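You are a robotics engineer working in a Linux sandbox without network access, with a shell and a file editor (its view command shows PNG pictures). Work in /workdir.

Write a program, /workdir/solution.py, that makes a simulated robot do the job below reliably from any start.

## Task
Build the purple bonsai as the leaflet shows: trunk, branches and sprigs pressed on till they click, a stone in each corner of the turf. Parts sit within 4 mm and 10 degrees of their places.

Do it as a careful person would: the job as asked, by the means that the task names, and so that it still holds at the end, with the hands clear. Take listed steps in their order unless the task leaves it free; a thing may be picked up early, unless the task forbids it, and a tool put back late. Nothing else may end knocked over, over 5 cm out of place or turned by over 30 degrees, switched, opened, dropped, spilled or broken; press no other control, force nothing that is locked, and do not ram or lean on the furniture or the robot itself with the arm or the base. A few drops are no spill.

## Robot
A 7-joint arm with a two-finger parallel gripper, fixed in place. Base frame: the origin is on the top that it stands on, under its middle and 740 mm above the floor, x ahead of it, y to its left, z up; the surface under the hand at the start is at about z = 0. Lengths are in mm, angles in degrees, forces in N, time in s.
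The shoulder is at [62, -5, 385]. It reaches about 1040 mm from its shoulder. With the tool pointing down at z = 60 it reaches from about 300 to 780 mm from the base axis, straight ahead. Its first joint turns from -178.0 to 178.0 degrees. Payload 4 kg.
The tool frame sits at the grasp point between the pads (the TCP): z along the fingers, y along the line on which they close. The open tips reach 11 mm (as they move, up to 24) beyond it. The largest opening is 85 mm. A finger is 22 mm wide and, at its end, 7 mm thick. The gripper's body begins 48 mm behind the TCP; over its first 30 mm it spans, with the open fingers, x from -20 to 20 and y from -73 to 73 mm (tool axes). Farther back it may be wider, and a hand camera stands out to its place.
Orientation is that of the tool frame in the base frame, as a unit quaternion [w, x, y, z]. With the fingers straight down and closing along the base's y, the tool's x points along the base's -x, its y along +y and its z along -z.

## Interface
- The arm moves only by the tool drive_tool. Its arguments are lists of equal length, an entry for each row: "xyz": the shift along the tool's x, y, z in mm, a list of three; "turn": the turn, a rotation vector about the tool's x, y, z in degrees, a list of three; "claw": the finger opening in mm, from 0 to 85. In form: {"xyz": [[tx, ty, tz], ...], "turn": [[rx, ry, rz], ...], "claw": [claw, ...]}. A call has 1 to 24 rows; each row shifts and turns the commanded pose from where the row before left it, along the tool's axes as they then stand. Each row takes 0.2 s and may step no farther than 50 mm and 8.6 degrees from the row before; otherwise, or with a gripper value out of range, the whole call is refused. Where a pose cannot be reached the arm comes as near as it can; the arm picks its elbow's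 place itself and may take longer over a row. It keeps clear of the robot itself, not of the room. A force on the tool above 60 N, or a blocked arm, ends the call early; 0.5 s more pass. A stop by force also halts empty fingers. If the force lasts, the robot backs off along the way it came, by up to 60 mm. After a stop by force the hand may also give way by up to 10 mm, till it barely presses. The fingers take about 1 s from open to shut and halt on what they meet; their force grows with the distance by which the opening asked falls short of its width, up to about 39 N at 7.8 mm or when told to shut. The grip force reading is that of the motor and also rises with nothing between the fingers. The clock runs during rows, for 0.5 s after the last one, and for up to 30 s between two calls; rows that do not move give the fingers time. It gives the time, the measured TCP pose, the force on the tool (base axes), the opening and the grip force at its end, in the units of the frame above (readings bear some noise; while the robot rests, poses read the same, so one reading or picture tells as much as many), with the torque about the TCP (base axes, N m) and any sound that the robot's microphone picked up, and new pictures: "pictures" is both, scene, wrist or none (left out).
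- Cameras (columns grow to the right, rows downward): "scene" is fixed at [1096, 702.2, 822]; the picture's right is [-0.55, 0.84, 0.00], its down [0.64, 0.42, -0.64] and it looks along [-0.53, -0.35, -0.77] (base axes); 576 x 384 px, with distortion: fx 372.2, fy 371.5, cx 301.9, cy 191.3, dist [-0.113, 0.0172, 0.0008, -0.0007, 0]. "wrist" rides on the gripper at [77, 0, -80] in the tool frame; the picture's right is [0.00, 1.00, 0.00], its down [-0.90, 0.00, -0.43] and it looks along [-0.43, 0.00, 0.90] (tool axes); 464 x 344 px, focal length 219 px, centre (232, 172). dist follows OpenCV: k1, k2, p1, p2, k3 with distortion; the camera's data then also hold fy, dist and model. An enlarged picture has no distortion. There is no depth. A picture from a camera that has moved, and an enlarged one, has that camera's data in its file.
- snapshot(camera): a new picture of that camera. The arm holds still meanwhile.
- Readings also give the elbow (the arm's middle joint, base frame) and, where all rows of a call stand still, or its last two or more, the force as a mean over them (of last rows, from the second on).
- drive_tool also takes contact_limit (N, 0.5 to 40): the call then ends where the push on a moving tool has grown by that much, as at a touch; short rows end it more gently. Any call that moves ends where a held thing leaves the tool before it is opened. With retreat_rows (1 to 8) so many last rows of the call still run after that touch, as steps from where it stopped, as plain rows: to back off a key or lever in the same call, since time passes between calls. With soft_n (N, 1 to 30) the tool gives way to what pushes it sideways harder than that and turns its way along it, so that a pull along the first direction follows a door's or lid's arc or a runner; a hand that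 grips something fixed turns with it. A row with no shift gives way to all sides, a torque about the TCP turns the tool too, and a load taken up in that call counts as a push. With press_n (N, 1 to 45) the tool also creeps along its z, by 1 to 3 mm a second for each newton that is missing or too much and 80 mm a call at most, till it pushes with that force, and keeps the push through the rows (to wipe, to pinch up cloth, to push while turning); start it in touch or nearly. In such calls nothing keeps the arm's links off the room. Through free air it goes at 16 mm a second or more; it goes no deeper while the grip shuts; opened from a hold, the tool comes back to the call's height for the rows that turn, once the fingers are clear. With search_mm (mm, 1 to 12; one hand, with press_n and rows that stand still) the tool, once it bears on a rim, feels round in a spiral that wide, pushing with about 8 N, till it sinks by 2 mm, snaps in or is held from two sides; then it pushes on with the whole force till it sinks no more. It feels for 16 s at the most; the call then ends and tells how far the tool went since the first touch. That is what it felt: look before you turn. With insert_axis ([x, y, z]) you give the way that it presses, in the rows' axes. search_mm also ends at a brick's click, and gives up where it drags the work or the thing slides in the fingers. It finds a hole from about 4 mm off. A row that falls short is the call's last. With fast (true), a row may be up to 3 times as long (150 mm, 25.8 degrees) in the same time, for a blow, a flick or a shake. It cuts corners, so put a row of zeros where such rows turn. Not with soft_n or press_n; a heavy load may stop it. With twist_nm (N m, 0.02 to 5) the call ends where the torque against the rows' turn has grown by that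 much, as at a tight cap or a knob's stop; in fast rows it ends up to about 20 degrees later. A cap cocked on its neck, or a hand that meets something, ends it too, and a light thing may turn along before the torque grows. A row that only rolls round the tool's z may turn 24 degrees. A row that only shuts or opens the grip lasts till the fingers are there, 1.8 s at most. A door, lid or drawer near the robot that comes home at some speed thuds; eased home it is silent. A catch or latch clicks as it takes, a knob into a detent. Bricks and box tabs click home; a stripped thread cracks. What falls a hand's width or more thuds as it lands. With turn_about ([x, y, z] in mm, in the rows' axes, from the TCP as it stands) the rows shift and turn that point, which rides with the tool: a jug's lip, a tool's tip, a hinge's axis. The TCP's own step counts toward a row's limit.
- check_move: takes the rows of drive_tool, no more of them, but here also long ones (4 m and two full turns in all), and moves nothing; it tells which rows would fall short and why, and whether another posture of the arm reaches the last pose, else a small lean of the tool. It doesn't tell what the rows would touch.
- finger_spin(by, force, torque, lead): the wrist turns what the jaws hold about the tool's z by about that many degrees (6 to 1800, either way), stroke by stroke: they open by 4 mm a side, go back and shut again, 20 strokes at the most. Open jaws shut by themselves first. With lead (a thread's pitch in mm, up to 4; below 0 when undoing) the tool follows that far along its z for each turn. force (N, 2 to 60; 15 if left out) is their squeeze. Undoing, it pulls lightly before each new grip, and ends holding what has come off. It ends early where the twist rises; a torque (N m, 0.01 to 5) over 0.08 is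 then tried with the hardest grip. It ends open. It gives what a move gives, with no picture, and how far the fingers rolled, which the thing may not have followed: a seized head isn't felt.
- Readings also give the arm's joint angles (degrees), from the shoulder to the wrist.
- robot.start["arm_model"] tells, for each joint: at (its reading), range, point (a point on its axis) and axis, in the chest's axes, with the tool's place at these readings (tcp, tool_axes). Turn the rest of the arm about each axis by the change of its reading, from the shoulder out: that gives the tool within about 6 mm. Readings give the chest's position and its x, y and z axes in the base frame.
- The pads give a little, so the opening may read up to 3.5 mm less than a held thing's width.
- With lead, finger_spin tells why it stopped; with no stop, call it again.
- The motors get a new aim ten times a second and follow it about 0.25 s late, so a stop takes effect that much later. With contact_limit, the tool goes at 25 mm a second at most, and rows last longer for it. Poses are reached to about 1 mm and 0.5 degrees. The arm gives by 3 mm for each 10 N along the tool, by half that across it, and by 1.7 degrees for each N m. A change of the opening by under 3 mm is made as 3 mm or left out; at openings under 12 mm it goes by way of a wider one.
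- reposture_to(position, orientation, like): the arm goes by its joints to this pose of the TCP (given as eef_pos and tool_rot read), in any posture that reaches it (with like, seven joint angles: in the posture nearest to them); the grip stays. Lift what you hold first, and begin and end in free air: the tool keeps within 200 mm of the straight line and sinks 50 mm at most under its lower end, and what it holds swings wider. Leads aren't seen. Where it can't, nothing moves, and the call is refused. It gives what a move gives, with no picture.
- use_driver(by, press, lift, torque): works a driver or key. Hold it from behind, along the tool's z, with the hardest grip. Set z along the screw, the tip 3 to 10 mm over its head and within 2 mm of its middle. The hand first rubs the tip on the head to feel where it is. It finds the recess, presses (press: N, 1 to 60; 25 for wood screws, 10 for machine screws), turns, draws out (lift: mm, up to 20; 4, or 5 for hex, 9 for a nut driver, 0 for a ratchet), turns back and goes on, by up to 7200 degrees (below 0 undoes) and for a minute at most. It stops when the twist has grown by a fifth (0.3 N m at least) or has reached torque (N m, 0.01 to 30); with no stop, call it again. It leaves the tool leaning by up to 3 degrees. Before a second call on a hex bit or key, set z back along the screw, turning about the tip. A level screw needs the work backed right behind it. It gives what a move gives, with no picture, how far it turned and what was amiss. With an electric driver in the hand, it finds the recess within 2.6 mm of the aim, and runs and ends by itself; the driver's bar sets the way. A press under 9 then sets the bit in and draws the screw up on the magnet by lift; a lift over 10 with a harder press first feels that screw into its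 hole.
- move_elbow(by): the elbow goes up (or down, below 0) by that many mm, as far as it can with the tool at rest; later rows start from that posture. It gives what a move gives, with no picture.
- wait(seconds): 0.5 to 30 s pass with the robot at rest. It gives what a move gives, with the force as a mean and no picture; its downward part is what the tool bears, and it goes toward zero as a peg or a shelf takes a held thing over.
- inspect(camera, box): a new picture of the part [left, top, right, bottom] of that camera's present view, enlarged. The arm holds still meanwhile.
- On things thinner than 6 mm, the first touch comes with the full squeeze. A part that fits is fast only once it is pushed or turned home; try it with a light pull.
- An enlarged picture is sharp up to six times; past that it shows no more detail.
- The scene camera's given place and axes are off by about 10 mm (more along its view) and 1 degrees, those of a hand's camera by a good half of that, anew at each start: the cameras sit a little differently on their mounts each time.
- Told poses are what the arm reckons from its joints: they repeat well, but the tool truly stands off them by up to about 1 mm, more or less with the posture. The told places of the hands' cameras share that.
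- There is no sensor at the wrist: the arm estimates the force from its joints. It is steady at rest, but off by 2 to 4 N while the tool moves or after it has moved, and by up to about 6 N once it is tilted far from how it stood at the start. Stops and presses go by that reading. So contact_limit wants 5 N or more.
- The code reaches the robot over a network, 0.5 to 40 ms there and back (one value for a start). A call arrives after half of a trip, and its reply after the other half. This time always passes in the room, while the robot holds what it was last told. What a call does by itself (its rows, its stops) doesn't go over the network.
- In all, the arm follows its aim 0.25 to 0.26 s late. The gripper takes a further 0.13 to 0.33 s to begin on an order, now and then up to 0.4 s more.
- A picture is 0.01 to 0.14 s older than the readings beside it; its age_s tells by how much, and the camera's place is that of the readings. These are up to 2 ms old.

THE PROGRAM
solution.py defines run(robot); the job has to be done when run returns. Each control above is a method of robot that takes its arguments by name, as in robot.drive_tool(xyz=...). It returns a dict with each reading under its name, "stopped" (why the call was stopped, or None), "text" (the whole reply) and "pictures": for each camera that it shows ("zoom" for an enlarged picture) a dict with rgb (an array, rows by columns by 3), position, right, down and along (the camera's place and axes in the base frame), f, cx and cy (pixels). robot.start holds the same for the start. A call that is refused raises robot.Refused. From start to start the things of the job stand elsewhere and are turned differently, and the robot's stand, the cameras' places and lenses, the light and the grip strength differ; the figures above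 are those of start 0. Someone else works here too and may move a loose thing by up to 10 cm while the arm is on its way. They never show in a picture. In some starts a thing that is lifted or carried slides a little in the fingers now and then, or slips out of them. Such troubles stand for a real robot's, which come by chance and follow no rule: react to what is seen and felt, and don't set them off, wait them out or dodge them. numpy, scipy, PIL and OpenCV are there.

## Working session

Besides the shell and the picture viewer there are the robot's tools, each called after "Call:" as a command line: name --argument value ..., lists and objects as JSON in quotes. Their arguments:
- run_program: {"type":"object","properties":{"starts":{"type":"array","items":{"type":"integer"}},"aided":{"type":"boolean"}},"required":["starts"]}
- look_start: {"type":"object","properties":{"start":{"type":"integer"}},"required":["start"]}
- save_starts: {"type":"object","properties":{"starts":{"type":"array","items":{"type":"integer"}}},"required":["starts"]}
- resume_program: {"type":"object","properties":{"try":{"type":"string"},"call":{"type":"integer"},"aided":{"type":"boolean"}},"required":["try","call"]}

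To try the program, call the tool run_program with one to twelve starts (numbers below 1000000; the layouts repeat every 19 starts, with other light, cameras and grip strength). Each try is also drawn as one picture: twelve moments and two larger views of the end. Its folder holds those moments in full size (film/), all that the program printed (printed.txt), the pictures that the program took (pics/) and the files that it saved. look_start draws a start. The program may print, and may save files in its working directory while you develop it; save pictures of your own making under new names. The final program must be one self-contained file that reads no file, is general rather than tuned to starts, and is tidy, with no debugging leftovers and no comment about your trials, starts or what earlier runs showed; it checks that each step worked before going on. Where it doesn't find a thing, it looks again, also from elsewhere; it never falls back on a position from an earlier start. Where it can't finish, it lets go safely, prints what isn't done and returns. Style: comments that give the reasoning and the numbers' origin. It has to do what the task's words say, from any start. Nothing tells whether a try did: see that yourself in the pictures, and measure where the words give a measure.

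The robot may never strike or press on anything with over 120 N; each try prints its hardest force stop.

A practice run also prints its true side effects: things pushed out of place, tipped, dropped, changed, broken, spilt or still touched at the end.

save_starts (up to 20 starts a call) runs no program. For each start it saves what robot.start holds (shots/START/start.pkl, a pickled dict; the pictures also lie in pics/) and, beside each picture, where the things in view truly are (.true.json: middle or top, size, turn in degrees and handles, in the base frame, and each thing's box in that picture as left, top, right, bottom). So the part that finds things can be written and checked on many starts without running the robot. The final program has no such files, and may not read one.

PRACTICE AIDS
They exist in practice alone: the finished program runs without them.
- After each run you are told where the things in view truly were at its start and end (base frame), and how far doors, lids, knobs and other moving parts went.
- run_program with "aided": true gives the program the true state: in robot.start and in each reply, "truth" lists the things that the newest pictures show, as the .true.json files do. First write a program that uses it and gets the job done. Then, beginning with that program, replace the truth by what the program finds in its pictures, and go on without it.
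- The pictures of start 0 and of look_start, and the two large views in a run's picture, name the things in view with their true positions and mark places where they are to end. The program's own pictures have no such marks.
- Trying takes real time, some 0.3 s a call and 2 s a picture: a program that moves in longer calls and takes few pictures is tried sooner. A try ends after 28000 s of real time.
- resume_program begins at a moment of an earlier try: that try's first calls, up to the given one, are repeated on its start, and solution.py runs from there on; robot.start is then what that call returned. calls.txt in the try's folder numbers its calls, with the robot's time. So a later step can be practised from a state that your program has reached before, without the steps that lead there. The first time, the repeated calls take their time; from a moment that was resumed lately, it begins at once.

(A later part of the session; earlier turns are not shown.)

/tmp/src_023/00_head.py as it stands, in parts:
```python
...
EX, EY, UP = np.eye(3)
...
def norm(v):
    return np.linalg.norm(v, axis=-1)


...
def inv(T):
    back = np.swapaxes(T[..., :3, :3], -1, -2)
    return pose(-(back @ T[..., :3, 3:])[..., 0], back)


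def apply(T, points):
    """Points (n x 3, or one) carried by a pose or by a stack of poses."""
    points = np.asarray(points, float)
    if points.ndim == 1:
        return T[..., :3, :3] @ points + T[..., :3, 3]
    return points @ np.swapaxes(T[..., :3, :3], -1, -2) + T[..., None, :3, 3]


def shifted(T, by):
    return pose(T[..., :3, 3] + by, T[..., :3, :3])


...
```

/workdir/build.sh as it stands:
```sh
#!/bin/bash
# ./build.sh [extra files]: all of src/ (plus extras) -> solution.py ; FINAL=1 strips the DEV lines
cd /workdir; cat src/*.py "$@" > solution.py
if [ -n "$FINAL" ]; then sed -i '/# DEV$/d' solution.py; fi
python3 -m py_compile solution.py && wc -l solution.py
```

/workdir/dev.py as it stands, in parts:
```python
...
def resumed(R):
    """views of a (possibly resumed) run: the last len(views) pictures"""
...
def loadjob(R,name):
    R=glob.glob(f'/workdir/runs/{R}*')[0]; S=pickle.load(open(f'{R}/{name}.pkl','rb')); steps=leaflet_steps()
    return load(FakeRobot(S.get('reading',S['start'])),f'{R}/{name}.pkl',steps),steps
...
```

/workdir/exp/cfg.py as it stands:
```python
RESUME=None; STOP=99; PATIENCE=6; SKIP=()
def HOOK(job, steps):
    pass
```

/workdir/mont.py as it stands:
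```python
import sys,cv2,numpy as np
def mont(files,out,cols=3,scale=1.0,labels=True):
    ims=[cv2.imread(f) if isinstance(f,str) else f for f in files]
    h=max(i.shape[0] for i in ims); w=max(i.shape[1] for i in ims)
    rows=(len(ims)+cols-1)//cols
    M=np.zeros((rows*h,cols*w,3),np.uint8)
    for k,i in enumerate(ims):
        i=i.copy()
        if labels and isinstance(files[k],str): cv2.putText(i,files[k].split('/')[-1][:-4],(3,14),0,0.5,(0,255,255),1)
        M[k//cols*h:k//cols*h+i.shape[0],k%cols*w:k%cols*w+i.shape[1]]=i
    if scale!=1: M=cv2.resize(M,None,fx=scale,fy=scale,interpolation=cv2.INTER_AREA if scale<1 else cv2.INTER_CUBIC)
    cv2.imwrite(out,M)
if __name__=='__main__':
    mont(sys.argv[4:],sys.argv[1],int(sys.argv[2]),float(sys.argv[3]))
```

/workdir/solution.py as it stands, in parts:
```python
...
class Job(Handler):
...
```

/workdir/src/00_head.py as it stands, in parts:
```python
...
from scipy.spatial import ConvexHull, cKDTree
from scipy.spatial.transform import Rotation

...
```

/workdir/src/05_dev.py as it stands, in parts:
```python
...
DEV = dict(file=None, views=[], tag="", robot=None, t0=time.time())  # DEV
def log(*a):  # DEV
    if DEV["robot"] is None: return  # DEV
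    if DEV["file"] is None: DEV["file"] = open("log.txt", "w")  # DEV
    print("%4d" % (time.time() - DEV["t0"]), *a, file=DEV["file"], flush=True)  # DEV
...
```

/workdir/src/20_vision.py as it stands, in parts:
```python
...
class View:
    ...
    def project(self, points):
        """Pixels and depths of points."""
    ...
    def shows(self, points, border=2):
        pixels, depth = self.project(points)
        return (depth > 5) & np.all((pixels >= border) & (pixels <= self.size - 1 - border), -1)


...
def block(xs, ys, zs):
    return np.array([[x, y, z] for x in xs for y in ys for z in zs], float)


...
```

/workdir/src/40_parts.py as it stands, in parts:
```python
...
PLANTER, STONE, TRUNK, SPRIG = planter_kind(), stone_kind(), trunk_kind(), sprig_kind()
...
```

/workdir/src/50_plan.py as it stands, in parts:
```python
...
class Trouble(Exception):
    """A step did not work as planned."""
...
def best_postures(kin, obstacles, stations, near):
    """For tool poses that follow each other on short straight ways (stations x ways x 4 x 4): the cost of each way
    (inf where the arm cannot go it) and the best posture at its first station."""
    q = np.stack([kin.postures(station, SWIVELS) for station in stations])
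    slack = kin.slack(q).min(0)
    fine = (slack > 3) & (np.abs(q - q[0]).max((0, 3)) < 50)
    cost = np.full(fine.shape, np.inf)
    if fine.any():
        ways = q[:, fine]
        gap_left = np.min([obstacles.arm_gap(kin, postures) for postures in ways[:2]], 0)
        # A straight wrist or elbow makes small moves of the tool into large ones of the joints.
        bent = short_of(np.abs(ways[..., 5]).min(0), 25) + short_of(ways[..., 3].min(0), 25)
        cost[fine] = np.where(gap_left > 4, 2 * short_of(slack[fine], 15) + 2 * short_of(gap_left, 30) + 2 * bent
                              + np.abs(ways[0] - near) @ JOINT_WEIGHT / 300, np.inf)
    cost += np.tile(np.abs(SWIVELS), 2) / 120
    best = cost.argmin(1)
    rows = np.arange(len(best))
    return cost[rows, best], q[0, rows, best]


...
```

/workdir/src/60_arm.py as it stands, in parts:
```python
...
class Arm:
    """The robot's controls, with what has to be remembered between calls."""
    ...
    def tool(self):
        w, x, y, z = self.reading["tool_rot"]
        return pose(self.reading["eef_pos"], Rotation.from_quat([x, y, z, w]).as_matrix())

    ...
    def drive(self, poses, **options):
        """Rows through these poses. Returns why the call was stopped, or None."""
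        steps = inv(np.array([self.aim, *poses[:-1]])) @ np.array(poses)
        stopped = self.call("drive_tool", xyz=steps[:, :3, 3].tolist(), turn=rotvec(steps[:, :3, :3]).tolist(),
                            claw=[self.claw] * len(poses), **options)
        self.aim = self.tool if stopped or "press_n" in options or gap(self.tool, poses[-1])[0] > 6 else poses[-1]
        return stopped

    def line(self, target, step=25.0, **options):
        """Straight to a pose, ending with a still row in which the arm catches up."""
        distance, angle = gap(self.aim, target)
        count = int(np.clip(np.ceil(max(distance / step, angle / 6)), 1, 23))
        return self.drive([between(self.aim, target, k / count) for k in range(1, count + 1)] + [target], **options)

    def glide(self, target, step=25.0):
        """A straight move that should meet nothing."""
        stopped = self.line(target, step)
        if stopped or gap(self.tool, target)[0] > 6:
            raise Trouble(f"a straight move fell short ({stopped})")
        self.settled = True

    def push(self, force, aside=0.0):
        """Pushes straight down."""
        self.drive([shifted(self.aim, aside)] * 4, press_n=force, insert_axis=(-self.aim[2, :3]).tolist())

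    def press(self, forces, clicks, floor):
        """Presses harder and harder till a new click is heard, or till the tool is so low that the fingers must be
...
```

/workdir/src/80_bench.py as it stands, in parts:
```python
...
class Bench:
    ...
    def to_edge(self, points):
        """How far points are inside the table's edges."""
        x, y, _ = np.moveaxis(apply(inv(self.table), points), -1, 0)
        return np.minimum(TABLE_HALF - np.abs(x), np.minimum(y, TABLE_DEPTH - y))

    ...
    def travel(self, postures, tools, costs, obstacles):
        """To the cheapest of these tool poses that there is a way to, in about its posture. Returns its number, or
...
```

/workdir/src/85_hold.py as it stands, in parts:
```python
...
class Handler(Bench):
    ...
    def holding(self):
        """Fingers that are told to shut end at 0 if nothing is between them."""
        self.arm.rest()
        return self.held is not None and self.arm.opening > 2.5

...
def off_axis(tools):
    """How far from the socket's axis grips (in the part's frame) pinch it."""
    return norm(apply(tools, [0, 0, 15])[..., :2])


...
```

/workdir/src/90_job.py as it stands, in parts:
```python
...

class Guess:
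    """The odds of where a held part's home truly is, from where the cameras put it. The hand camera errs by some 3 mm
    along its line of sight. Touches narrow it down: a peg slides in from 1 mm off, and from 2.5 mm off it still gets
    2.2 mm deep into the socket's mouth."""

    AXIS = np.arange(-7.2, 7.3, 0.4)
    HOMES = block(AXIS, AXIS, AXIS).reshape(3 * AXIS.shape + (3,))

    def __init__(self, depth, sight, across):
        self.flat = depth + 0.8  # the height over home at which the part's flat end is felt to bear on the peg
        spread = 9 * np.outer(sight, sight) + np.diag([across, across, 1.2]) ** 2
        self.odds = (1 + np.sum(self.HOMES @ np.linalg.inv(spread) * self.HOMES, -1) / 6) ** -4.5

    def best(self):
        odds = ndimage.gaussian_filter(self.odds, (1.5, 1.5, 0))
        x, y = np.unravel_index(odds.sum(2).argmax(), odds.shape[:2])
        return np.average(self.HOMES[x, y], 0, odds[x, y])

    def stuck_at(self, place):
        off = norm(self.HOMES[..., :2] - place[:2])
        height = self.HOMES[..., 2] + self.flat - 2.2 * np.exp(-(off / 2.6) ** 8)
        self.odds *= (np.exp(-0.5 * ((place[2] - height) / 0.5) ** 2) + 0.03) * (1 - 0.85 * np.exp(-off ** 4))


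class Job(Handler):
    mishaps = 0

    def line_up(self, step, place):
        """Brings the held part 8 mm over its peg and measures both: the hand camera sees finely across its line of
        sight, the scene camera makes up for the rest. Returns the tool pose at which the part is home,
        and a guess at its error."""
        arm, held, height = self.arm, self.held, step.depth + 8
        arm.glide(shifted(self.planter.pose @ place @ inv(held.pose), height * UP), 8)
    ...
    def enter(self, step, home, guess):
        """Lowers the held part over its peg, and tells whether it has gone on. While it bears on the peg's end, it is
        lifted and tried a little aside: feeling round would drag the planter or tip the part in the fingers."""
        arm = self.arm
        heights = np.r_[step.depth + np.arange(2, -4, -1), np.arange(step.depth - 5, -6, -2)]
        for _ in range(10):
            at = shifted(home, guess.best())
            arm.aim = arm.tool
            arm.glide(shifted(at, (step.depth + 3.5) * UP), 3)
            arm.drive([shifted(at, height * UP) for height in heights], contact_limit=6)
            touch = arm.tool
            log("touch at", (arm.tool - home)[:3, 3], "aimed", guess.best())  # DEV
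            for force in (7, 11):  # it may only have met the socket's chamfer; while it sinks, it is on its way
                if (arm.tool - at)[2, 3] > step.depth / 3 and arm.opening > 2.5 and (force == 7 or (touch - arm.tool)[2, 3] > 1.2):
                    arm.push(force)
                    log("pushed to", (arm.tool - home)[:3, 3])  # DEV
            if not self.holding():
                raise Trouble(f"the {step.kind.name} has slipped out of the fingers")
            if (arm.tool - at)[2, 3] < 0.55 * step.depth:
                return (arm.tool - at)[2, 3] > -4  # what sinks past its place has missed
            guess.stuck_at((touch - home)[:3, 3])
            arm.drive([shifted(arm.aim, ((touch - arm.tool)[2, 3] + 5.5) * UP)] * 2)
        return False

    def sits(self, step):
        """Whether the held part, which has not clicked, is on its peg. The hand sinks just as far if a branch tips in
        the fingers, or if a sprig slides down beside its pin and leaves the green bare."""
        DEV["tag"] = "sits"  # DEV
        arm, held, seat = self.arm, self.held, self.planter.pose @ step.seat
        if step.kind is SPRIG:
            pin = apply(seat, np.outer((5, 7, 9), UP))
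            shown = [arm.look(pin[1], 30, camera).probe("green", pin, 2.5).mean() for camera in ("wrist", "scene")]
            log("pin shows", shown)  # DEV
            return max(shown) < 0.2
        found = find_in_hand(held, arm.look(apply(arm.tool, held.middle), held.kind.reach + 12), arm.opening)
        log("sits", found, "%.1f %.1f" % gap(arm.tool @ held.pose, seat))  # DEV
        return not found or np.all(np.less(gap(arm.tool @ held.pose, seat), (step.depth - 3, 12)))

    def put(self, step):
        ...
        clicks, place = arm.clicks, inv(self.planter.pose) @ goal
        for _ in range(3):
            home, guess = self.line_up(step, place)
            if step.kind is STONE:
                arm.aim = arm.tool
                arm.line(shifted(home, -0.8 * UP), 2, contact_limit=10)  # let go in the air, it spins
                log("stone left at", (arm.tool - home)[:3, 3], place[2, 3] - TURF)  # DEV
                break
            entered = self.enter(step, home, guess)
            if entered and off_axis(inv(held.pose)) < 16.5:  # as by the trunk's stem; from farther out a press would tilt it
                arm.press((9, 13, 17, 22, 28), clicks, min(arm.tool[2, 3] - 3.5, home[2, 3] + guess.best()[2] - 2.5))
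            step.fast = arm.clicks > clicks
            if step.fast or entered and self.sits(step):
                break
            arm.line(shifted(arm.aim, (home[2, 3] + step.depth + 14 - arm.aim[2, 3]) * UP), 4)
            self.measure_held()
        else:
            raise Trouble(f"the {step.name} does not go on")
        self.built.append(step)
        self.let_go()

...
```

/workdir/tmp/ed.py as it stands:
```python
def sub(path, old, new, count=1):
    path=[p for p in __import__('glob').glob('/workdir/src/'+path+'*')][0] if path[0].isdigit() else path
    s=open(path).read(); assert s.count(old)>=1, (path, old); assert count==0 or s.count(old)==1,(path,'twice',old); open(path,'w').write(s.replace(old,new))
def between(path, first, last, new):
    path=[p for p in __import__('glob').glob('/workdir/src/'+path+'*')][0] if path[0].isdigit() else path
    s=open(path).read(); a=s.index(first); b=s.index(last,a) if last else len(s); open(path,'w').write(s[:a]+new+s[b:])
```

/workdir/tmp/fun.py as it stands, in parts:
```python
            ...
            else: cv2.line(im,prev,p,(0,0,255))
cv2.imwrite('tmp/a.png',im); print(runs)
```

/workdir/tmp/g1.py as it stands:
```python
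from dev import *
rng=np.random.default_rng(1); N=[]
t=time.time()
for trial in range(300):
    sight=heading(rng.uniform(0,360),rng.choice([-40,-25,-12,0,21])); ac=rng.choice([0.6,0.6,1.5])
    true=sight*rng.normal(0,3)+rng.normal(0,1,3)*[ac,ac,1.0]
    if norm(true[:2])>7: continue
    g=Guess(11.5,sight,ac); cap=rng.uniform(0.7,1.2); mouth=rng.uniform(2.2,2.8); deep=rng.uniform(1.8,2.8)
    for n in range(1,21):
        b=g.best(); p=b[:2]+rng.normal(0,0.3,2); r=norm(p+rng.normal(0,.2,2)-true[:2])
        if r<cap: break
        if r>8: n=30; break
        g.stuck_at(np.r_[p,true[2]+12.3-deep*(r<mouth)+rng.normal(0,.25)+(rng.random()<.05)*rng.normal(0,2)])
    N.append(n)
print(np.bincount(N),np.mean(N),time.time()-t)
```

```bash
cd /workdir && cat > tmp/e1.py <<'EOF'
from ed import *
between('90','class Guess:','class Job(','''class Guess:
    """The odds of where a held part's home truly is, from where the cameras put it. The hand camera errs by some 3 mm
    along its line of sight. Touches narrow it down: a peg slides in from 1 mm off, from 2.5 mm off it still gets
    2.2 mm deep into the socket's mouth, and from 7.5 mm off a pin misses a stem altogether."""

    AXIS = np.arange(-7.2, 7.3, 0.4)
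    HOMES = block(AXIS, AXIS, AXIS).reshape(-1, len(AXIS), 3)  # places x heights

    def __init__(self, depth, sight, across):
        self.flat = depth + 0.8  # the height over home at which the part's flat end is felt to bear on the peg
        spread = 9 * np.outer(sight, sight) + np.diag([across, across, 1.2]) ** 2
        self.odds = (1 + np.sum(self.HOMES @ np.linalg.inv(spread) * self.HOMES, -1) / 6) ** -4.5

    def best(self):
        """The place that is most worth trying."""
        off = cdist(self.HOMES[:, 0], self.HOMES[:, 0])
        k = np.argmax((np.exp(-off ** 2) + 0.1 * (off < 2.5) - 0.3 * (off > 7.5)) @ self.odds.sum(1))
        return np.average(self.HOMES[k], 0, self.odds[off[k] < 1.5].sum(0))

    def stuck_at(self, place):
        off = norm(self.HOMES[..., :2] - place[:2])
        height = self.HOMES[..., 2] + self.flat - 2.2 * np.exp(-(off / 2.6) ** 8)
        self.odds *= (np.exp(-0.5 * ((place[2] - height) / 0.5) ** 2) * (off < 8.3) + 0.03) * (1 - 0.85 * np.exp(-off ** 4))

    def missed_at(self, place):
        self.odds *= (norm(self.HOMES[..., :2] - place[:2]) > 6.8) + 0.01


''')
between('90','''        for _ in range(10):
            at = shifted(home, guess.best())''','    def sits(self','''        for _ in range(10):
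            aside = guess.best()
            at = shifted(home, aside)
            arm.aim = arm.tool
            arm.glide(shifted(at, (step.depth + 3.5) * UP), 3)
            arm.drive([shifted(at, height * UP) for height in heights], contact_limit=6)
            touch = arm.tool
            log("touch at", (arm.tool - home)[:3, 3], "aimed", aside)  # DEV
            for force in (7, 11):  # it may only have met the socket's chamfer; while it sinks, it is on its way
                if (arm.tool - at)[2, 3] > step.depth / 3 and arm.opening > 2.5 and (force == 7 or (touch - arm.tool)[2, 3] > 1.2):
                    arm.push(force)
                    log("pushed to", (arm.tool - home)[:3, 3])  # DEV
            if not self.holding():
                raise Trouble(f"the {step.kind.name} has slipped out of the fingers")
            height = (arm.tool - at)[2, 3]
            if height > 0.55 * step.depth:
                guess.stuck_at((touch - home)[:3, 3])
            elif height < -4 or step.kind is SPRIG and norm(aside[:2]) > 2 and not self.sits(step):
                guess.missed_at((touch - home)[:3, 3])
            else:
                return at
            arm.line(shifted(arm.aim, max(step.depth + 5 - height, 5) * UP), 4)
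        return None

''')
sub('90','''Lowers the held part over its peg, and tells whether it has gone on. While it bears on the peg's end, it is
        lifted and tried a little aside: feeling round would drag the planter or tip the part in the fingers."""''','''Lowers the held part onto its peg, and returns the tool pose at which it is home, or None. While it bears
        on the peg's end, it is lifted and tried a little aside: rubbing would drag the planter or tip the part."""''')
between('90','            entered = self.enter(','''                break
            arm.line(shifted(arm.aim, (home[2''','''            seated = self.enter(step, home, guess)
            if seated is not None and off_axis(inv(held.pose)) < 16.5:  # as by the trunk's stem; from farther out a press would tilt it
                arm.press((9, 13, 17, 22, 28), clicks, min(arm.tool[2, 3] - 3.5, seated[2, 3] - 2.5))
            step.fast = arm.clicks > clicks
            if step.fast or seated is not None and self.sits(step):
''')
sub('00','from scipy.spatial.transform','from scipy.spatial.distance import cdist\nfrom scipy.spatial.transform')
EOF
cd tmp && python e1.py; cd ..; sed -i 's/        if r>8: n=30; break/        if r>7.7: M+=1; g.missed_at(p); continue/; s/N=\[\]$/N=[]; M=0/; s/np.mean(N),/np.mean(N),M,/' tmp/g1.py; python tmp/g1.py; cat prep.py | head -40
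```

```text
[ 0 44 50 56 34 34 20 19 13  7  6  4  2  1  1  0  1  0  0  0  2] 4.2482993197278915 12 28.27920174598694
#!/usr/bin/env python3
# prep.py [run state [stop]] : builds solution.py (optionally to resume) and tells the call number
import sys,glob,pickle,os
a=sys.argv[1:]; main=os.environ.get('MAIN','')
path=None; stop=int(a[2]) if len(a)>2 else 99
if a and a[0]!='-':
    R=glob.glob(f'/workdir/runs/{a[0]}*')[0]; path=f'{R}/{a[1]}.pkl'; t=pickle.load(open(path,'rb'))['t']
    calls=[l.split() for l in open(R+'/calls.txt') if l[0].isdigit()]
    n=max(int(c[0]) for c in calls if float(c[1])<=t+0.45); print(os.path.basename(R),'call',n,'t',t,calls[n-1:n+1])
open('/workdir/exp/cfg.py','w').write(f'RESUME={path!r}; STOP={stop}; PATIENCE={os.environ.get("PAT",3)}; SKIP={os.environ.get("SKIP","()")}\ndef HOOK(job, steps):\n    '+os.environ.get('HOOK','pass')+'\n')
os.system('cd /workdir && ./build.sh exp/cfg.py exp/state.py '+main)
```

```bash
cd /workdir
PAT=6 ./prep.py - - && python -c "import solution" && (nohup sh -c 'while true; do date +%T; free -m | sed -n 2p; ps -eo rss,pcpu,comm --sort=-rss | sed -n 2,4p | tr "\n" " "; uptime; sleep 120; done' > tmp/mon.txt 2>&1 &)
```

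```text
2569 solution.py
```

Call:
run_program --starts '[26,27,30,32,33,34]' --aided true

```text
start 26: the program ran to its end; ended at 1123 s after 673 calls; force stops 0; side effects: none; picture: runs/031_start26/film.png
truly, at the start (base frame, mm): tree planter middle [527.0, 196.0, 41.0], turned -180.0 degrees; marble stone middle [524.0, 310.0, 10.0], turned -151.0 degrees; marble stone middle [637.0, 57.0, 10.0], turned -100.0 degrees; marble stone middle [495.0, 53.0, 10.0], turned 151.0 degrees; marble stone middle [410.0, 348.0, 10.0], turned 126.0 degrees; wrapped trunk middle [811.0, 309.0, 44.0], turned 11.0 degrees; long branch middle [786.0, 196.0, 32.0], turned 180.0 degrees; short branch middle [976.0, 281.0, 30.0], turned -23.0 degrees; forked branch middle [890.0, -6.0, 23.0], turned -129.0 degrees; round sprig middle [399.0, 136.0, 21.0], turned -163.0 degrees; round sprig middle [377.0, 316.0, 21.0], turned -9.0 degrees; round sprig middle [167.0, 371.0, 21.0], turned -154.0 degrees; round sprig middle [56.0, 366.0, 21.0], turned -68.0 degrees; round sprig middle [496.0, 402.0, 21.0], turned -133.0 degrees; round sprig middle [226.0, 226.0, 35.0], turned 55.0 degrees; round sprig middle [322.0, 201.0, 35.0], turned 165.0 degrees
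truly, at the end (base frame, mm): tree planter middle [527.0, 196.0, 41.0], turned -180.0 degrees; marble stone middle [454.0, 161.0, 66.0], turned 178.0 degrees; marble stone middle [599.0, 231.0, 66.0], turned 176.0 degrees; marble stone middle [601.0, 163.0, 66.0], turned 174.0 degrees; marble stone middle [454.0, 228.0, 66.0], turned 176.0 degrees; wrapped trunk middle [537.0, 179.0, 153.0], turned -179.0 degrees; long branch middle [625.0, 197.0, 163.0], turned -179.0 degrees; short branch middle [456.0, 195.0, 182.0], turned -178.0 degrees; forked branch middle [890.0, -6.0, 23.0], turned -129.0 degrees; round sprig middle [399.0, 136.0, 21.0], turned -163.0 degrees; round sprig middle [377.0, 316.0, 21.0], turned -9.0 degrees; round sprig middle [167.0, 371.0, 21.0], turned -154.0 degrees; round sprig middle [56.0, 366.0, 21.0], turned -68.0 degrees; round sprig middle [496.0, 402.0, 21.0], turned -133.0 degrees; round sprig middle [226.0, 226.0, 35.0], turned 55.0 degrees; round sprig middle [322.0, 201.0, 35.0], turned 165.0 degrees
Stopped: no forked branch is to be found
11 left, 6 mishaps

start 27: the program ran to its end; ended at 1336 s after 801 calls; force stops 0; side effects: none; picture: runs/031_start27/film.png
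truly, at the start (base frame, mm): tree planter middle [526.0, 238.0, 41.0], turned 176.0 degrees; marble stone middle [363.0, 219.0, 10.0], turned 6.0 degrees; marble stone middle [621.0, 119.0, 10.0], turned 16.0 degrees; marble stone middle [504.0, 354.0, 10.0], turned 73.0 degrees; marble stone middle [409.0, 420.0, 10.0], turned 39.0 degrees; wrapped trunk middle [936.0, 177.0, 46.0], turned -130.0 degrees; long branch middle [861.0, 288.0, 50.0], turned -166.0 degrees; short branch middle [754.0, 442.0, 21.0], turned -11.0 degrees; forked branch middle [720.0, 249.0, 23.0], turned 96.0 degrees; round sprig middle [364.0, 329.0, 21.0], turned -26.0 degrees; round sprig middle [303.0, 464.0, 21.0], turned 63.0 degrees; round sprig middle [247.0, 244.0, 35.0], turned 37.0 degrees; round sprig middle [49.0, 328.0, 21.0], turned 152.0 degrees; round sprig middle [249.0, 89.0, 21.0], turned 22.0 degrees; round sprig middle [68.0, 420.0, 21.0], turned -146.0 degrees; round sprig middle [503.0, 91.0, 21.0], turned -165.0 degrees
truly, at the end (base frame, mm): tree planter middle [526.0, 238.0, 41.0], turned 176.0 degrees; marble stone middle [455.0, 276.0, 66.0], turned 170.0 degrees; marble stone middle [451.0, 208.0, 66.0], turned 175.0 degrees; marble stone middle [602.0, 267.0, 66.0], turned 173.0 degrees; marble stone middle [597.0, 198.0, 66.0], turned 172.0 degrees; wrapped trunk middle [534.0, 220.0, 153.0], turned 176.0 degrees; long branch middle [624.0, 231.0, 163.0], turned 176.0 degrees; short branch middle [455.0, 242.0, 182.0], turned 178.0 degrees; forked branch middle [534.0, 161.0, 203.0], turned 177.0 degrees; round sprig middle [364.0, 329.0, 21.0], turned -26.0 degrees; round sprig middle [303.0, 464.0, 21.0], turned 63.0 degrees; round sprig middle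 [247.0, 244.0, 35.0], turned 37.0 degrees; round sprig middle [49.0, 328.0, 21.0], turned 152.0 degrees; round sprig middle [249.0, 89.0, 21.0], turned 22.0 degrees; round sprig middle [68.0, 420.0, 21.0], turned -146.0 degrees; round sprig middle [503.0, 91.0, 21.0], turned -165.0 degrees
Stopped: 'x' must be finite, check for nan or inf values
10 left, 6 mishaps

start 30: the program ran to its end; ended at 900 s after 572 calls; force stops 0; side effects: none; picture: runs/031_start30/film.png
truly, at the start (base frame, mm): tree planter middle [489.0, 189.0, 41.0], turned -126.0 degrees; marble stone middle [685.0, 443.0, 10.0], turned -83.0 degrees; marble stone middle [313.0, 252.0, 10.0], turned 64.0 degrees; marble stone middle [567.0, 389.0, 10.0], turned -75.0 degrees; marble stone middle [343.0, 467.0, 10.0], turned -126.0 degrees; wrapped trunk middle [909.0, 99.0, 34.0], turned -39.0 degrees; long branch middle [779.0, 247.0, 50.0], turned -177.0 degrees; short branch middle [821.0, 386.0, 33.0], turned -98.0 degrees; forked branch middle [715.0, 130.0, 33.0], turned -42.0 degrees; round sprig middle [-50.0, 246.0, 21.0], turned -159.0 degrees; round sprig middle [325.0, 329.0, 21.0], turned 5.0 degrees; round sprig middle [-1.0, 395.0, 21.0], turned -178.0 degrees; round sprig middle [514.0, 461.0, 21.0], turned -77.0 degrees; round sprig middle [167.0, 268.0, 35.0], turned 82.0 degrees; round sprig middle [327.0, 134.0, 21.0], turned -5.0 degrees; round sprig middle [70.0, 423.0, 21.0], turned -33.0 degrees
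truly, at the end (base frame, mm): tree planter middle [489.0, 189.0, 41.0], turned -126.0 degrees; marble stone middle [473.0, 110.0, 66.0], turned -125.0 degrees; marble stone middle [418.0, 149.0, 66.0], turned -127.0 degrees; marble stone middle [505.0, 268.0, 66.0], turned -130.0 degrees; marble stone middle [559.0, 228.0, 66.0], turned -132.0 degrees; wrapped trunk middle [508.0, 186.0, 153.0], turned -127.0 degrees; long branch middle [547.0, 268.0, 163.0], turned -126.0 degrees; short branch middle [446.0, 132.0, 182.0], turned -127.0 degrees; forked branch middle [558.0, 154.0, 203.0], turned -126.0 degrees; round sprig middle [-50.0, 246.0, 21.0], turned -159.0 degrees; round sprig middle [325.0, 329.0, 21.0], turned 5.0 degrees; round sprig middle [-1.0, 395.0, 21.0], turned -178.0 degrees; round sprig middle [514.0, 461.0, 21.0], turned -77.0 degrees; round sprig middle [167.0, 268.0, 35.0], turned 82.0 degrees; round sprig middle [327.0, 134.0, 21.0], turned -5.0 degrees; round sprig middle [70.0, 423.0, 21.0], turned -33.0 degrees
Stopped: 'x' must be finite, check for nan or inf values
10 left, 6 mishaps

start 32: the program ran to its end; ended at 1126 s after 709 calls; force stops 0; side effects: none; picture: runs/031_start32/film.png
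truly, at the start (base frame, mm): tree planter middle [566.0, 216.0, 41.0], turned -178.0 degrees; marble stone middle [553.0, 385.0, 10.0], turned -154.0 degrees; marble stone middle [472.0, 378.0, 10.0], turned -152.0 degrees; marble stone middle [248.0, 460.0, 10.0], turned -124.0 degrees; marble stone middle [351.0, 459.0, 10.0], turned -65.0 degrees; wrapped trunk middle [882.0, 127.0, 47.0], turned 83.0 degrees; long branch middle [847.0, 257.0, 50.0], turned 174.0 degrees; short branch middle [859.0, 390.0, 32.0], turned 69.0 degrees; forked branch middle [758.0, 137.0, 33.0], turned 169.0 degrees; round sprig middle [365.0, 371.0, 21.0], turned 51.0 degrees; round sprig middle [74.0, 417.0, 21.0], turned -175.0 degrees; round sprig middle [241.0, 383.0, 35.0], turned -175.0 degrees; round sprig middle [301.0, 359.0, 35.0], turned 88.0 degrees; round sprig middle [343.0, 124.0, 21.0], turned 111.0 degrees; round sprig middle [59.0, 316.0, 21.0], turned 42.0 degrees; round sprig middle [361.0, 243.0, 21.0], turned -133.0 degrees
truly, at the end (base frame, mm): tree planter middle [567.0, 216.0, 41.0], turned -178.0 degrees; marble stone middle [638.0, 252.0, 66.0], turned -180.0 degrees; marble stone middle [641.0, 185.0, 66.0], turned -179.0 degrees; marble stone middle [492.0, 248.0, 66.0], turned -179.0 degrees; marble stone middle [494.0, 179.0, 66.0], turned 178.0 degrees; wrapped trunk middle [576.0, 200.0, 153.0], turned -179.0 degrees; long branch middle [664.0, 219.0, 163.0], turned -179.0 degrees; short branch middle [495.0, 214.0, 182.0], turned -178.0 degrees; forked branch middle [582.0, 141.0, 203.0], turned -178.0 degrees; round sprig middle [365.0, 371.0, 21.0], turned 51.0 degrees; round sprig middle [74.0, 417.0, 21.0], turned -175.0 degrees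; round sprig middle [241.0, 383.0, 35.0], turned -175.0 degrees; round sprig middle [301.0, 359.0, 35.0], turned 88.0 degrees; round sprig middle [343.0, 124.0, 21.0], turned 111.0 degrees; round sprig middle [59.0, 316.0, 21.0], turned 42.0 degrees; round sprig middle [361.0, 243.0, 21.0], turned -133.0 degrees
Stopped: 'x' must be finite, check for nan or inf values
10 left, 6 mishaps

start 33: the program ran to its end; ended at 966 s after 614 calls; force stops 0; side effects: none; picture: runs/031_start33/film.png
truly, at the start (base frame, mm): tree planter middle [520.0, 240.0, 41.0], turned 180.0 degrees; marble stone middle [588.0, 377.0, 10.0], turned 80.0 degrees; marble stone middle [526.0, 385.0, 10.0], turned 111.0 degrees; marble stone middle [424.0, 441.0, 10.0], turned -121.0 degrees; marble stone middle [639.0, 127.0, 10.0], turned -12.0 degrees; wrapped trunk middle [964.0, 171.0, 46.0], turned 160.0 degrees; long branch middle [916.0, 403.0, 32.0], turned 65.0 degrees; short branch middle [744.0, 439.0, 22.0], turned -151.0 degrees; forked branch middle [789.0, 126.0, 33.0], turned -37.0 degrees; round sprig middle [305.0, 305.0, 35.0], turned -24.0 degrees; round sprig middle [203.0, 214.0, 35.0], turned 59.0 degrees; round sprig middle [78.0, 330.0, 21.0], turned -12.0 degrees; round sprig middle [445.0, 128.0, 21.0], turned -31.0 degrees; round sprig middle [233.0, 353.0, 35.0], turned -163.0 degrees; round sprig middle [299.0, 462.0, 21.0], turned 49.0 degrees; round sprig middle [349.0, 121.0, 21.0], turned -101.0 degrees
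truly, at the end (base frame, mm): tree planter middle [520.0, 240.0, 41.0], turned -180.0 degrees; marble stone middle [596.0, 274.0, 66.0], turned 178.0 degrees; marble stone middle [594.0, 206.0, 66.0], turned 178.0 degrees; marble stone middle [446.0, 274.0, 66.0], turned 178.0 degrees; marble stone middle [446.0, 205.0, 66.0], turned 176.0 degrees; wrapped trunk middle [529.0, 223.0, 153.0], turned 179.0 degrees; long branch middle [618.0, 240.0, 163.0], turned 180.0 degrees; short branch middle [448.0, 240.0, 182.0], turned -178.0 degrees; forked branch middle [533.0, 164.0, 203.0], turned -180.0 degrees; round sprig middle [304.0, 305.0, 35.0], turned -24.0 degrees; round sprig middle [203.0, 214.0, 35.0], turned 59.0 degrees; round sprig middle [78.0, 330.0, 21.0], turned -12.0 degrees; round sprig middle [445.0, 128.0, 21.0], turned -31.0 degrees; round sprig middle [233.0, 353.0, 35.0], turned -163.0 degrees; round sprig middle [299.0, 462.0, 21.0], turned 49.0 degrees; round sprig middle [349.0, 121.0, 21.0], turned -101.0 degrees
Stopped: 'x' must be finite, check for nan or inf values
10 left, 6 mishaps

start 34: the program ran to its end; ended at 992 s after 615 calls; force stops 0; side effects: none; picture: runs/031_start34/film.png
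truly, at the start (base frame, mm): tree planter middle [520.0, 240.0, 41.0], turned 180.0 degrees; marble stone middle [514.0, 362.0, 10.0], turned -16.0 degrees; marble stone middle [623.0, 404.0, 10.0], turned 150.0 degrees; marble stone middle [363.0, 217.0, 10.0], turned -170.0 degrees; marble stone middle [430.0, 357.0, 10.0], turned 21.0 degrees; wrapped trunk middle [969.0, 135.0, 46.0], turned 126.0 degrees; long branch middle [871.0, 246.0, 50.0], turned -169.0 degrees; short branch middle [907.0, 407.0, 33.0], turned -29.0 degrees; forked branch middle [782.0, 62.0, 25.0], turned 44.0 degrees; round sprig middle [285.0, 170.0, 35.0], turned 149.0 degrees; round sprig middle [383.0, 466.0, 21.0], turned 68.0 degrees; round sprig middle [91.0, 420.0, 21.0], turned 99.0 degrees; round sprig middle [492.0, 465.0, 21.0], turned 14.0 degrees; round sprig middle [192.0, 414.0, 35.0], turned -68.0 degrees; round sprig middle [172.0, 319.0, 35.0], turned -71.0 degrees; round sprig middle [272.0, 80.0, 21.0], turned -179.0 degrees
truly, at the end (base frame, mm): tree planter middle [520.0, 240.0, 41.0], turned -180.0 degrees; marble stone middle [447.0, 205.0, 66.0], turned 178.0 degrees; marble stone middle [594.0, 274.0, 66.0], turned 179.0 degrees; marble stone middle [594.0, 206.0, 66.0], turned 177.0 degrees; marble stone middle [447.0, 274.0, 66.0], turned -178.0 degrees; wrapped trunk middle [529.0, 223.0, 153.0], turned 180.0 degrees; long branch middle [618.0, 242.0, 163.0], turned -178.0 degrees; short branch middle [448.0, 240.0, 182.0], turned -180.0 degrees; forked branch middle [533.0, 164.0, 203.0], turned -180.0 degrees; round sprig middle [285.0, 169.0, 35.0], turned 149.0 degrees; round sprig middle [383.0, 466.0, 21.0], turned 68.0 degrees; round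 sprig middle [91.0, 420.0, 21.0], turned 99.0 degrees; round sprig middle [492.0, 465.0, 21.0], turned 14.0 degrees; round sprig middle [192.0, 414.0, 35.0], turned -68.0 degrees; round sprig middle [172.0, 319.0, 35.0], turned -71.0 degrees; round sprig middle [272.0, 80.0, 21.0], turned -179.0 degrees
Stopped: 'x' must be finite, check for nan or inf values
10 left, 6 mishaps
```

```bash
cd /workdir; tail -n 12 tmp/mon.txt; sed -i 's/    return cost\[rows, best\], q\[0, rows, best\]/    return cost[rows, best], np.nan_to_num(q[0, rows, best])/' src/50_plan.py; for s in 26 27 30 32 33 34; do echo "== $s"; grep -E "TROUBLE|REFUSED|presses" runs/031_start$s/log.txt | grep -v finite | cut -c1-150; done; grep "^.*stock" runs/031_start26/log.txt | head -1 | cut -c1-700
```

```text
21:18:54
Mem:            3984        1929        1885          13         413        2055
497200 14.9 python3.13 437148 14.0 python3.13 429628 7.6 python3.13  21:18:54 up  7:41,  0 users,  load average: 0.67, 0.91, 0.82
21:20:54
Mem:            3984         812        3069          13         346        3172
497204 13.7 python3.13 18012  0.3 process_api 15432  0.3 python3.13  21:20:54 up  7:43,  0 users,  load average: 0.36, 0.70, 0.75
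21:22:54
Mem:            3984         801        3173          13         253        3183
497204 12.8 python3.13 15528  0.3 process_api 15364  0.3 python3.13  21:22:54 up  7:45,  0 users,  load average: 0.08, 0.49, 0.67
21:24:54
Mem:            3984         409        3420          13         398        3575
16576  0.3 process_api 14792  0.3 python3.13  5132  0.0 bash  21:24:54 up  7:47,  0 users,  load average: 0.11, 0.35, 0.59
== 26
 384 presses [0.9 0.9 0.9 0.9] 67
 462 presses [1.7 1.8 2.  2.1] 1
 633 TROUBLE no forked branch is to be found
 722 TROUBLE no forked branch is to be found
 776 TROUBLE no forked branch is to be found
 870 TROUBLE no forked branch is to be found
 921 TROUBLE no forked branch is to be found
1012 TROUBLE no forked branch is to be found
== 27
 366 TROUBLE the arm was stopped on its way (the held thing left the tool; the commanded pose is now the measured one)
 615 TROUBLE no short branch is to be found
 686 TROUBLE no short branch is to be found
 747 TROUBLE no short branch is to be found
1034 TROUBLE the arm was stopped on its way (the held thing left the tool; the commanded pose is now the measured one)
1195 presses [1.6 1.7 1.8 1.9] 7
== 30
 343 TROUBLE the trunk has slipped out of the fingers
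== 32
 231 TROUBLE the stone 2 is not in its place
 336 TROUBLE the stone 3 is not in its place
 545 presses [0.9 0.9 0.9 1. ] 64
 629 presses [1.9 1.9 1.9 2. ] 1
== 33
 456 presses [1.1 1.1 1.1 1.1] 37
 705    REFUSED hop [  3.9  27.2  -1.5  98.8 109.8 -29.5  20.2] [11.4 27.5 -2.  98.2 75.8 -1.5  7.6]
== 34
 537 presses [1. 1. 1. 1.] 34
 112 stock [('sprig', 498, 401, 21, 90), ('sprig', 321, 198, 35, 90), ('sprig', 375, 313, 21, 90), ('sprig', 391, 44, 21, 90), ('sprig', 400, 140, 21, 90), ('sprig', 315, 423, 21, 90), ('sprig', 58, 367, 21, 90), ('sprig', 223, 227, 35, 90), ('sprig', 167, 368, 21, 90), ('sprig', 50, 272, 21, 90), ('stone', 495, 53, 10, 0), ('stone', 638, 58, 10, 0), ('stone', 409, 348, 10, 0), ('stone', 523, 310, 10, 0), ('long ', 786, 196, 33, 8), ('trunk', 810, 308, 44, 82), ('short', 976, 283, 30, 45)] 17
```

```bash
cd /workdir && head -n 12 tmp/mon.txt | cut -c1-100; cat > tmp/f1.py <<'EOF'
from dev import *
run=sys.argv[1]; P=np.array(eval(sys.argv[2]),float); lo,hi=int(sys.argv[3]),int(sys.argv[4])
V=resumed(run); ims=[]
job,steps=loadjob(run,'bench'); print('table',apply(inv(job.table),P),job.to_edge(P))
for k in range(lo,hi+1):
    v=V[k]
    if v.shows(P) and v.tag in ('near','far','scene','search','cal'):
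        u,d=v.project(P); r=int(110*v.focal[0]/d); u=u.astype(int)
        im=np.pad(v.rgb[...,::-1].astype(np.uint8),((400,400),(400,400),(0,0)))[u[1]+400-r:u[1]+400+r,u[0]+400-r:u[0]+400+r]
        im=cv2.resize(im,(240,240),interpolation=cv2.INTER_CUBIC); cv2.putText(im,'%d %s'%(k,v.tag),(2,14),0,.5,(0,0,255)); ims.append(im)
ims=ims[:8]; ims+=[ims[0]*0]*(-len(ims)%4)
cv2.imwrite('tmp/a.png',np.vstack([np.hstack(ims[i:i+4]) for i in range(0,len(ims),4)]))
EOF
python tmp/f1.py 031_start26 "[890,-6,23]" 1 20; sed -n 105,194p src/72_find_parts.py
```

```text
21:02:54
Mem:            3984         376        3506          13         343        3607
14792  0.3 python3.13 14472  0.3 process_api  5132  0.0 bash  21:02:54 up  7:25,  0 users,  load ave
21:04:54
Mem:            3984        2206        1638          13         382        1778
388776 20.0 python3.13 388452 17.7 python3.13 386764 20.8 python3.13  21:04:54 up  7:27,  0 users,  
21:06:54
Mem:            3984        2275        1540          13         411        1708
376332 12.8 python3.13 376308 13.0 python3.13 375132 12.4 python3.13  21:06:54 up  7:29,  0 users,  
21:08:54
Mem:            3984        2314        1489          13         423        1670
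407536 9.7 python3.13 382200 9.3 python3.13 376308 9.5 python3.13  21:08:54 up  7:31,  0 users,  loa
table [-374.06  449.38   23.  ] 250.6221598689741
    azimuths = np.arange(0, 360, 10)
    ways = [best(heading(azimuths), levels + 21, [3, 3, 0, 0, 0, 10]), best([UP], levels + 43, [3, 3, 0, 0, 0, 0]),
            best([-UP], levels + 17, [3, 3, 0, 0, 0, 0]),
            best(np.vstack([heading(azimuths, e) for e in (-35, 0, 35)]), [crown[2]], [3, 3, 4, 10, 10, 10], 0.45)]
    DEV["sprig"] = [w[0] for w in ways]  # DEV
    return max(ways, key=lambda way: way[0])[1]


def stone_votes(view, points):
    inner, outer = facing(view, points, 6.5, 10), facing(view, points, 23, 10)
    return np.minimum(-open_mean(view, pallor_step(view, inner, outer, 0.1), outer), open_mean(view, view.probe("white", inner), inner))


def find_stones(views, places):
    points = places + 10 * UP
    points = points[sum(view.probe("white", points) > 0 for view in views) >= min(2, len(views))]
    votes = np.array([stone_votes(view, points) for view in views]).reshape(len(views), -1)
    return [pose_stone(views, middle - 10 * UP) for middle in pick_peaks(points, votes, views, 20, min(2, len(views)))]


def pose_stone(views, foot):
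    """The votes follow the lit side and may be 8 mm off. The steepest views show the cleanest outline."""
    views = [view for view in views if view.probe("open", foot[None] + 10 * UP)[0] > 0.5]
    views = sorted(views, key=lambda view: -unit(view.pose[:3, 3] - foot)[2])[:3]
    rough = Part(STONE, pose(foot), (8, 8, 0.1, 0.1, 0.1, 40))
    fit([rough], views, (12, 10, 8, 6, 5))
    stones = [Part(STONE, rough.pose @ T, (3, 3, 0.1, 0.3, 0.3, 25)) for T in level_poses([0, 0, 0], 45)]
    for stone in stones:
        fit([stone], views, (5, 4, 3, 2, 1.2, 0.8))
    return max(stones, key=lambda stone: stone.match)


@lru_cache(None)
def probes_of(kind):
    """Rows of colour, points, weight, and the leeway in mm that a collar's far side calls for."""
    black = np.vstack([limb[::2, :3] for limb in kind.shape.limbs] + [[0, 0, 16], [0, 0, 22]])
    return [("black", black, 2.0, 0), ("green", np.array(kind.pins) + 6 * UP, 0.35 * len(kind.pins), 2),
            *((colour, np.array([middle], float), 0.5, 12) for colour, middle in kind.collars.items())]


def black_score(kind, poses, views, leeway):
    """A collar that is not seen may just be hidden by the part itself, so that counts little against a pose."""
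    score = 0
    for colour, points, weight, more in probes_of(kind):
        points = apply(poses, points)
        for view in views:
            score += weight * np.maximum(view.probe(colour, points, leeway + more), -0.3 if colour in kind.collars else -1).mean(-1)
    return score / len(views)


def find_spots(views, colour, level, allowed):
    """Places where the views agree on a small patch of this colour; collars may show in one view only."""
    spots = [(view, view.blobs(colour)[0][:40]) for view in views]
    points = np.vstack([view.on_level(pixels, level + z) for view, pixels in spots for z in range(4, 110, 5)])
    points = points[allowed(points)]
    points = points[np.all([view.probe("black", points, 40) + view.probe("open", points) > -0.2 for view in views], 0)]
    votes = np.array([np.maximum(view.probe(colour, points, 8), -0.1) for view in views]).reshape(len(views), -1)
    return pick_peaks(points, votes, views, 12, min(2 if colour == "green" else 1, len(views)))[:14 if colour == "green" else 3]


ANY_TURN = Rotation.random(2000, random_state=0).as_matrix()


def black_candidates(kind, views, spots, level, allowed):
    """Hangs the part by its pins and collars on the spots of their colours, turned every way, and fits the best poses."""

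    def rate(T, leeway):
        lowest = (apply(T, kind.balls[::5, :3])[..., 2] - kind.balls[::5, 3]).min(-1) - level  # it lies there or on a board
        return black_score(kind, T, views, leeway) - 0.04 * np.maximum(np.abs(lowest - 7) - 7 - leeway / 2, 0)

    hooks = [("green", pin + 6 * UP) for pin in kind.pins] + list(kind.collars.items())
    poses = [pose(place - ANY_TURN @ hook, ANY_TURN) for colour, hook in hooks for place in spots[colour]]
    if not poses:
        return []
    poses = np.vstack(poses)
    lowest = apply(poses, np.array([[0, 0, 10], *kind.pins]))[..., 2].min(-1) - level
    poses = poses[(lowest > -8) & (lowest < 50) & allowed(apply(poses, kind.middle))]
    if not len(poses):
        return []
    poses = climb(poses, lambda T: rate(T, 20), np.array([4, 4, 4, 8, 8, 8]), kind.middle, seeds=100, rounds=4, tries=25)[0]
    poses = climb(poses, lambda T: rate(T, 5), np.array([3, 3, 3, 4, 4, 4]), kind.middle, seeds=40, rounds=6, tries=30)[0]
    parts = [Part(kind, T) for T in distinct(poses, 4, 15, 15)]
    for part in parts:
        fit([part], views, (5, 4, 3, 2, 1.2, 0.8))
        part.rank = part.match + 0.3 * rate(part.pose[None], 5)[0]
    log(kind.name, [(round(p.rank, 2), round(p.match, 2), p.middle.round()) for p in parts])  # DEV
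    return [part for part in parts if part.match > 0.33]


def find_black_parts(kinds, views, level, allowed):
```

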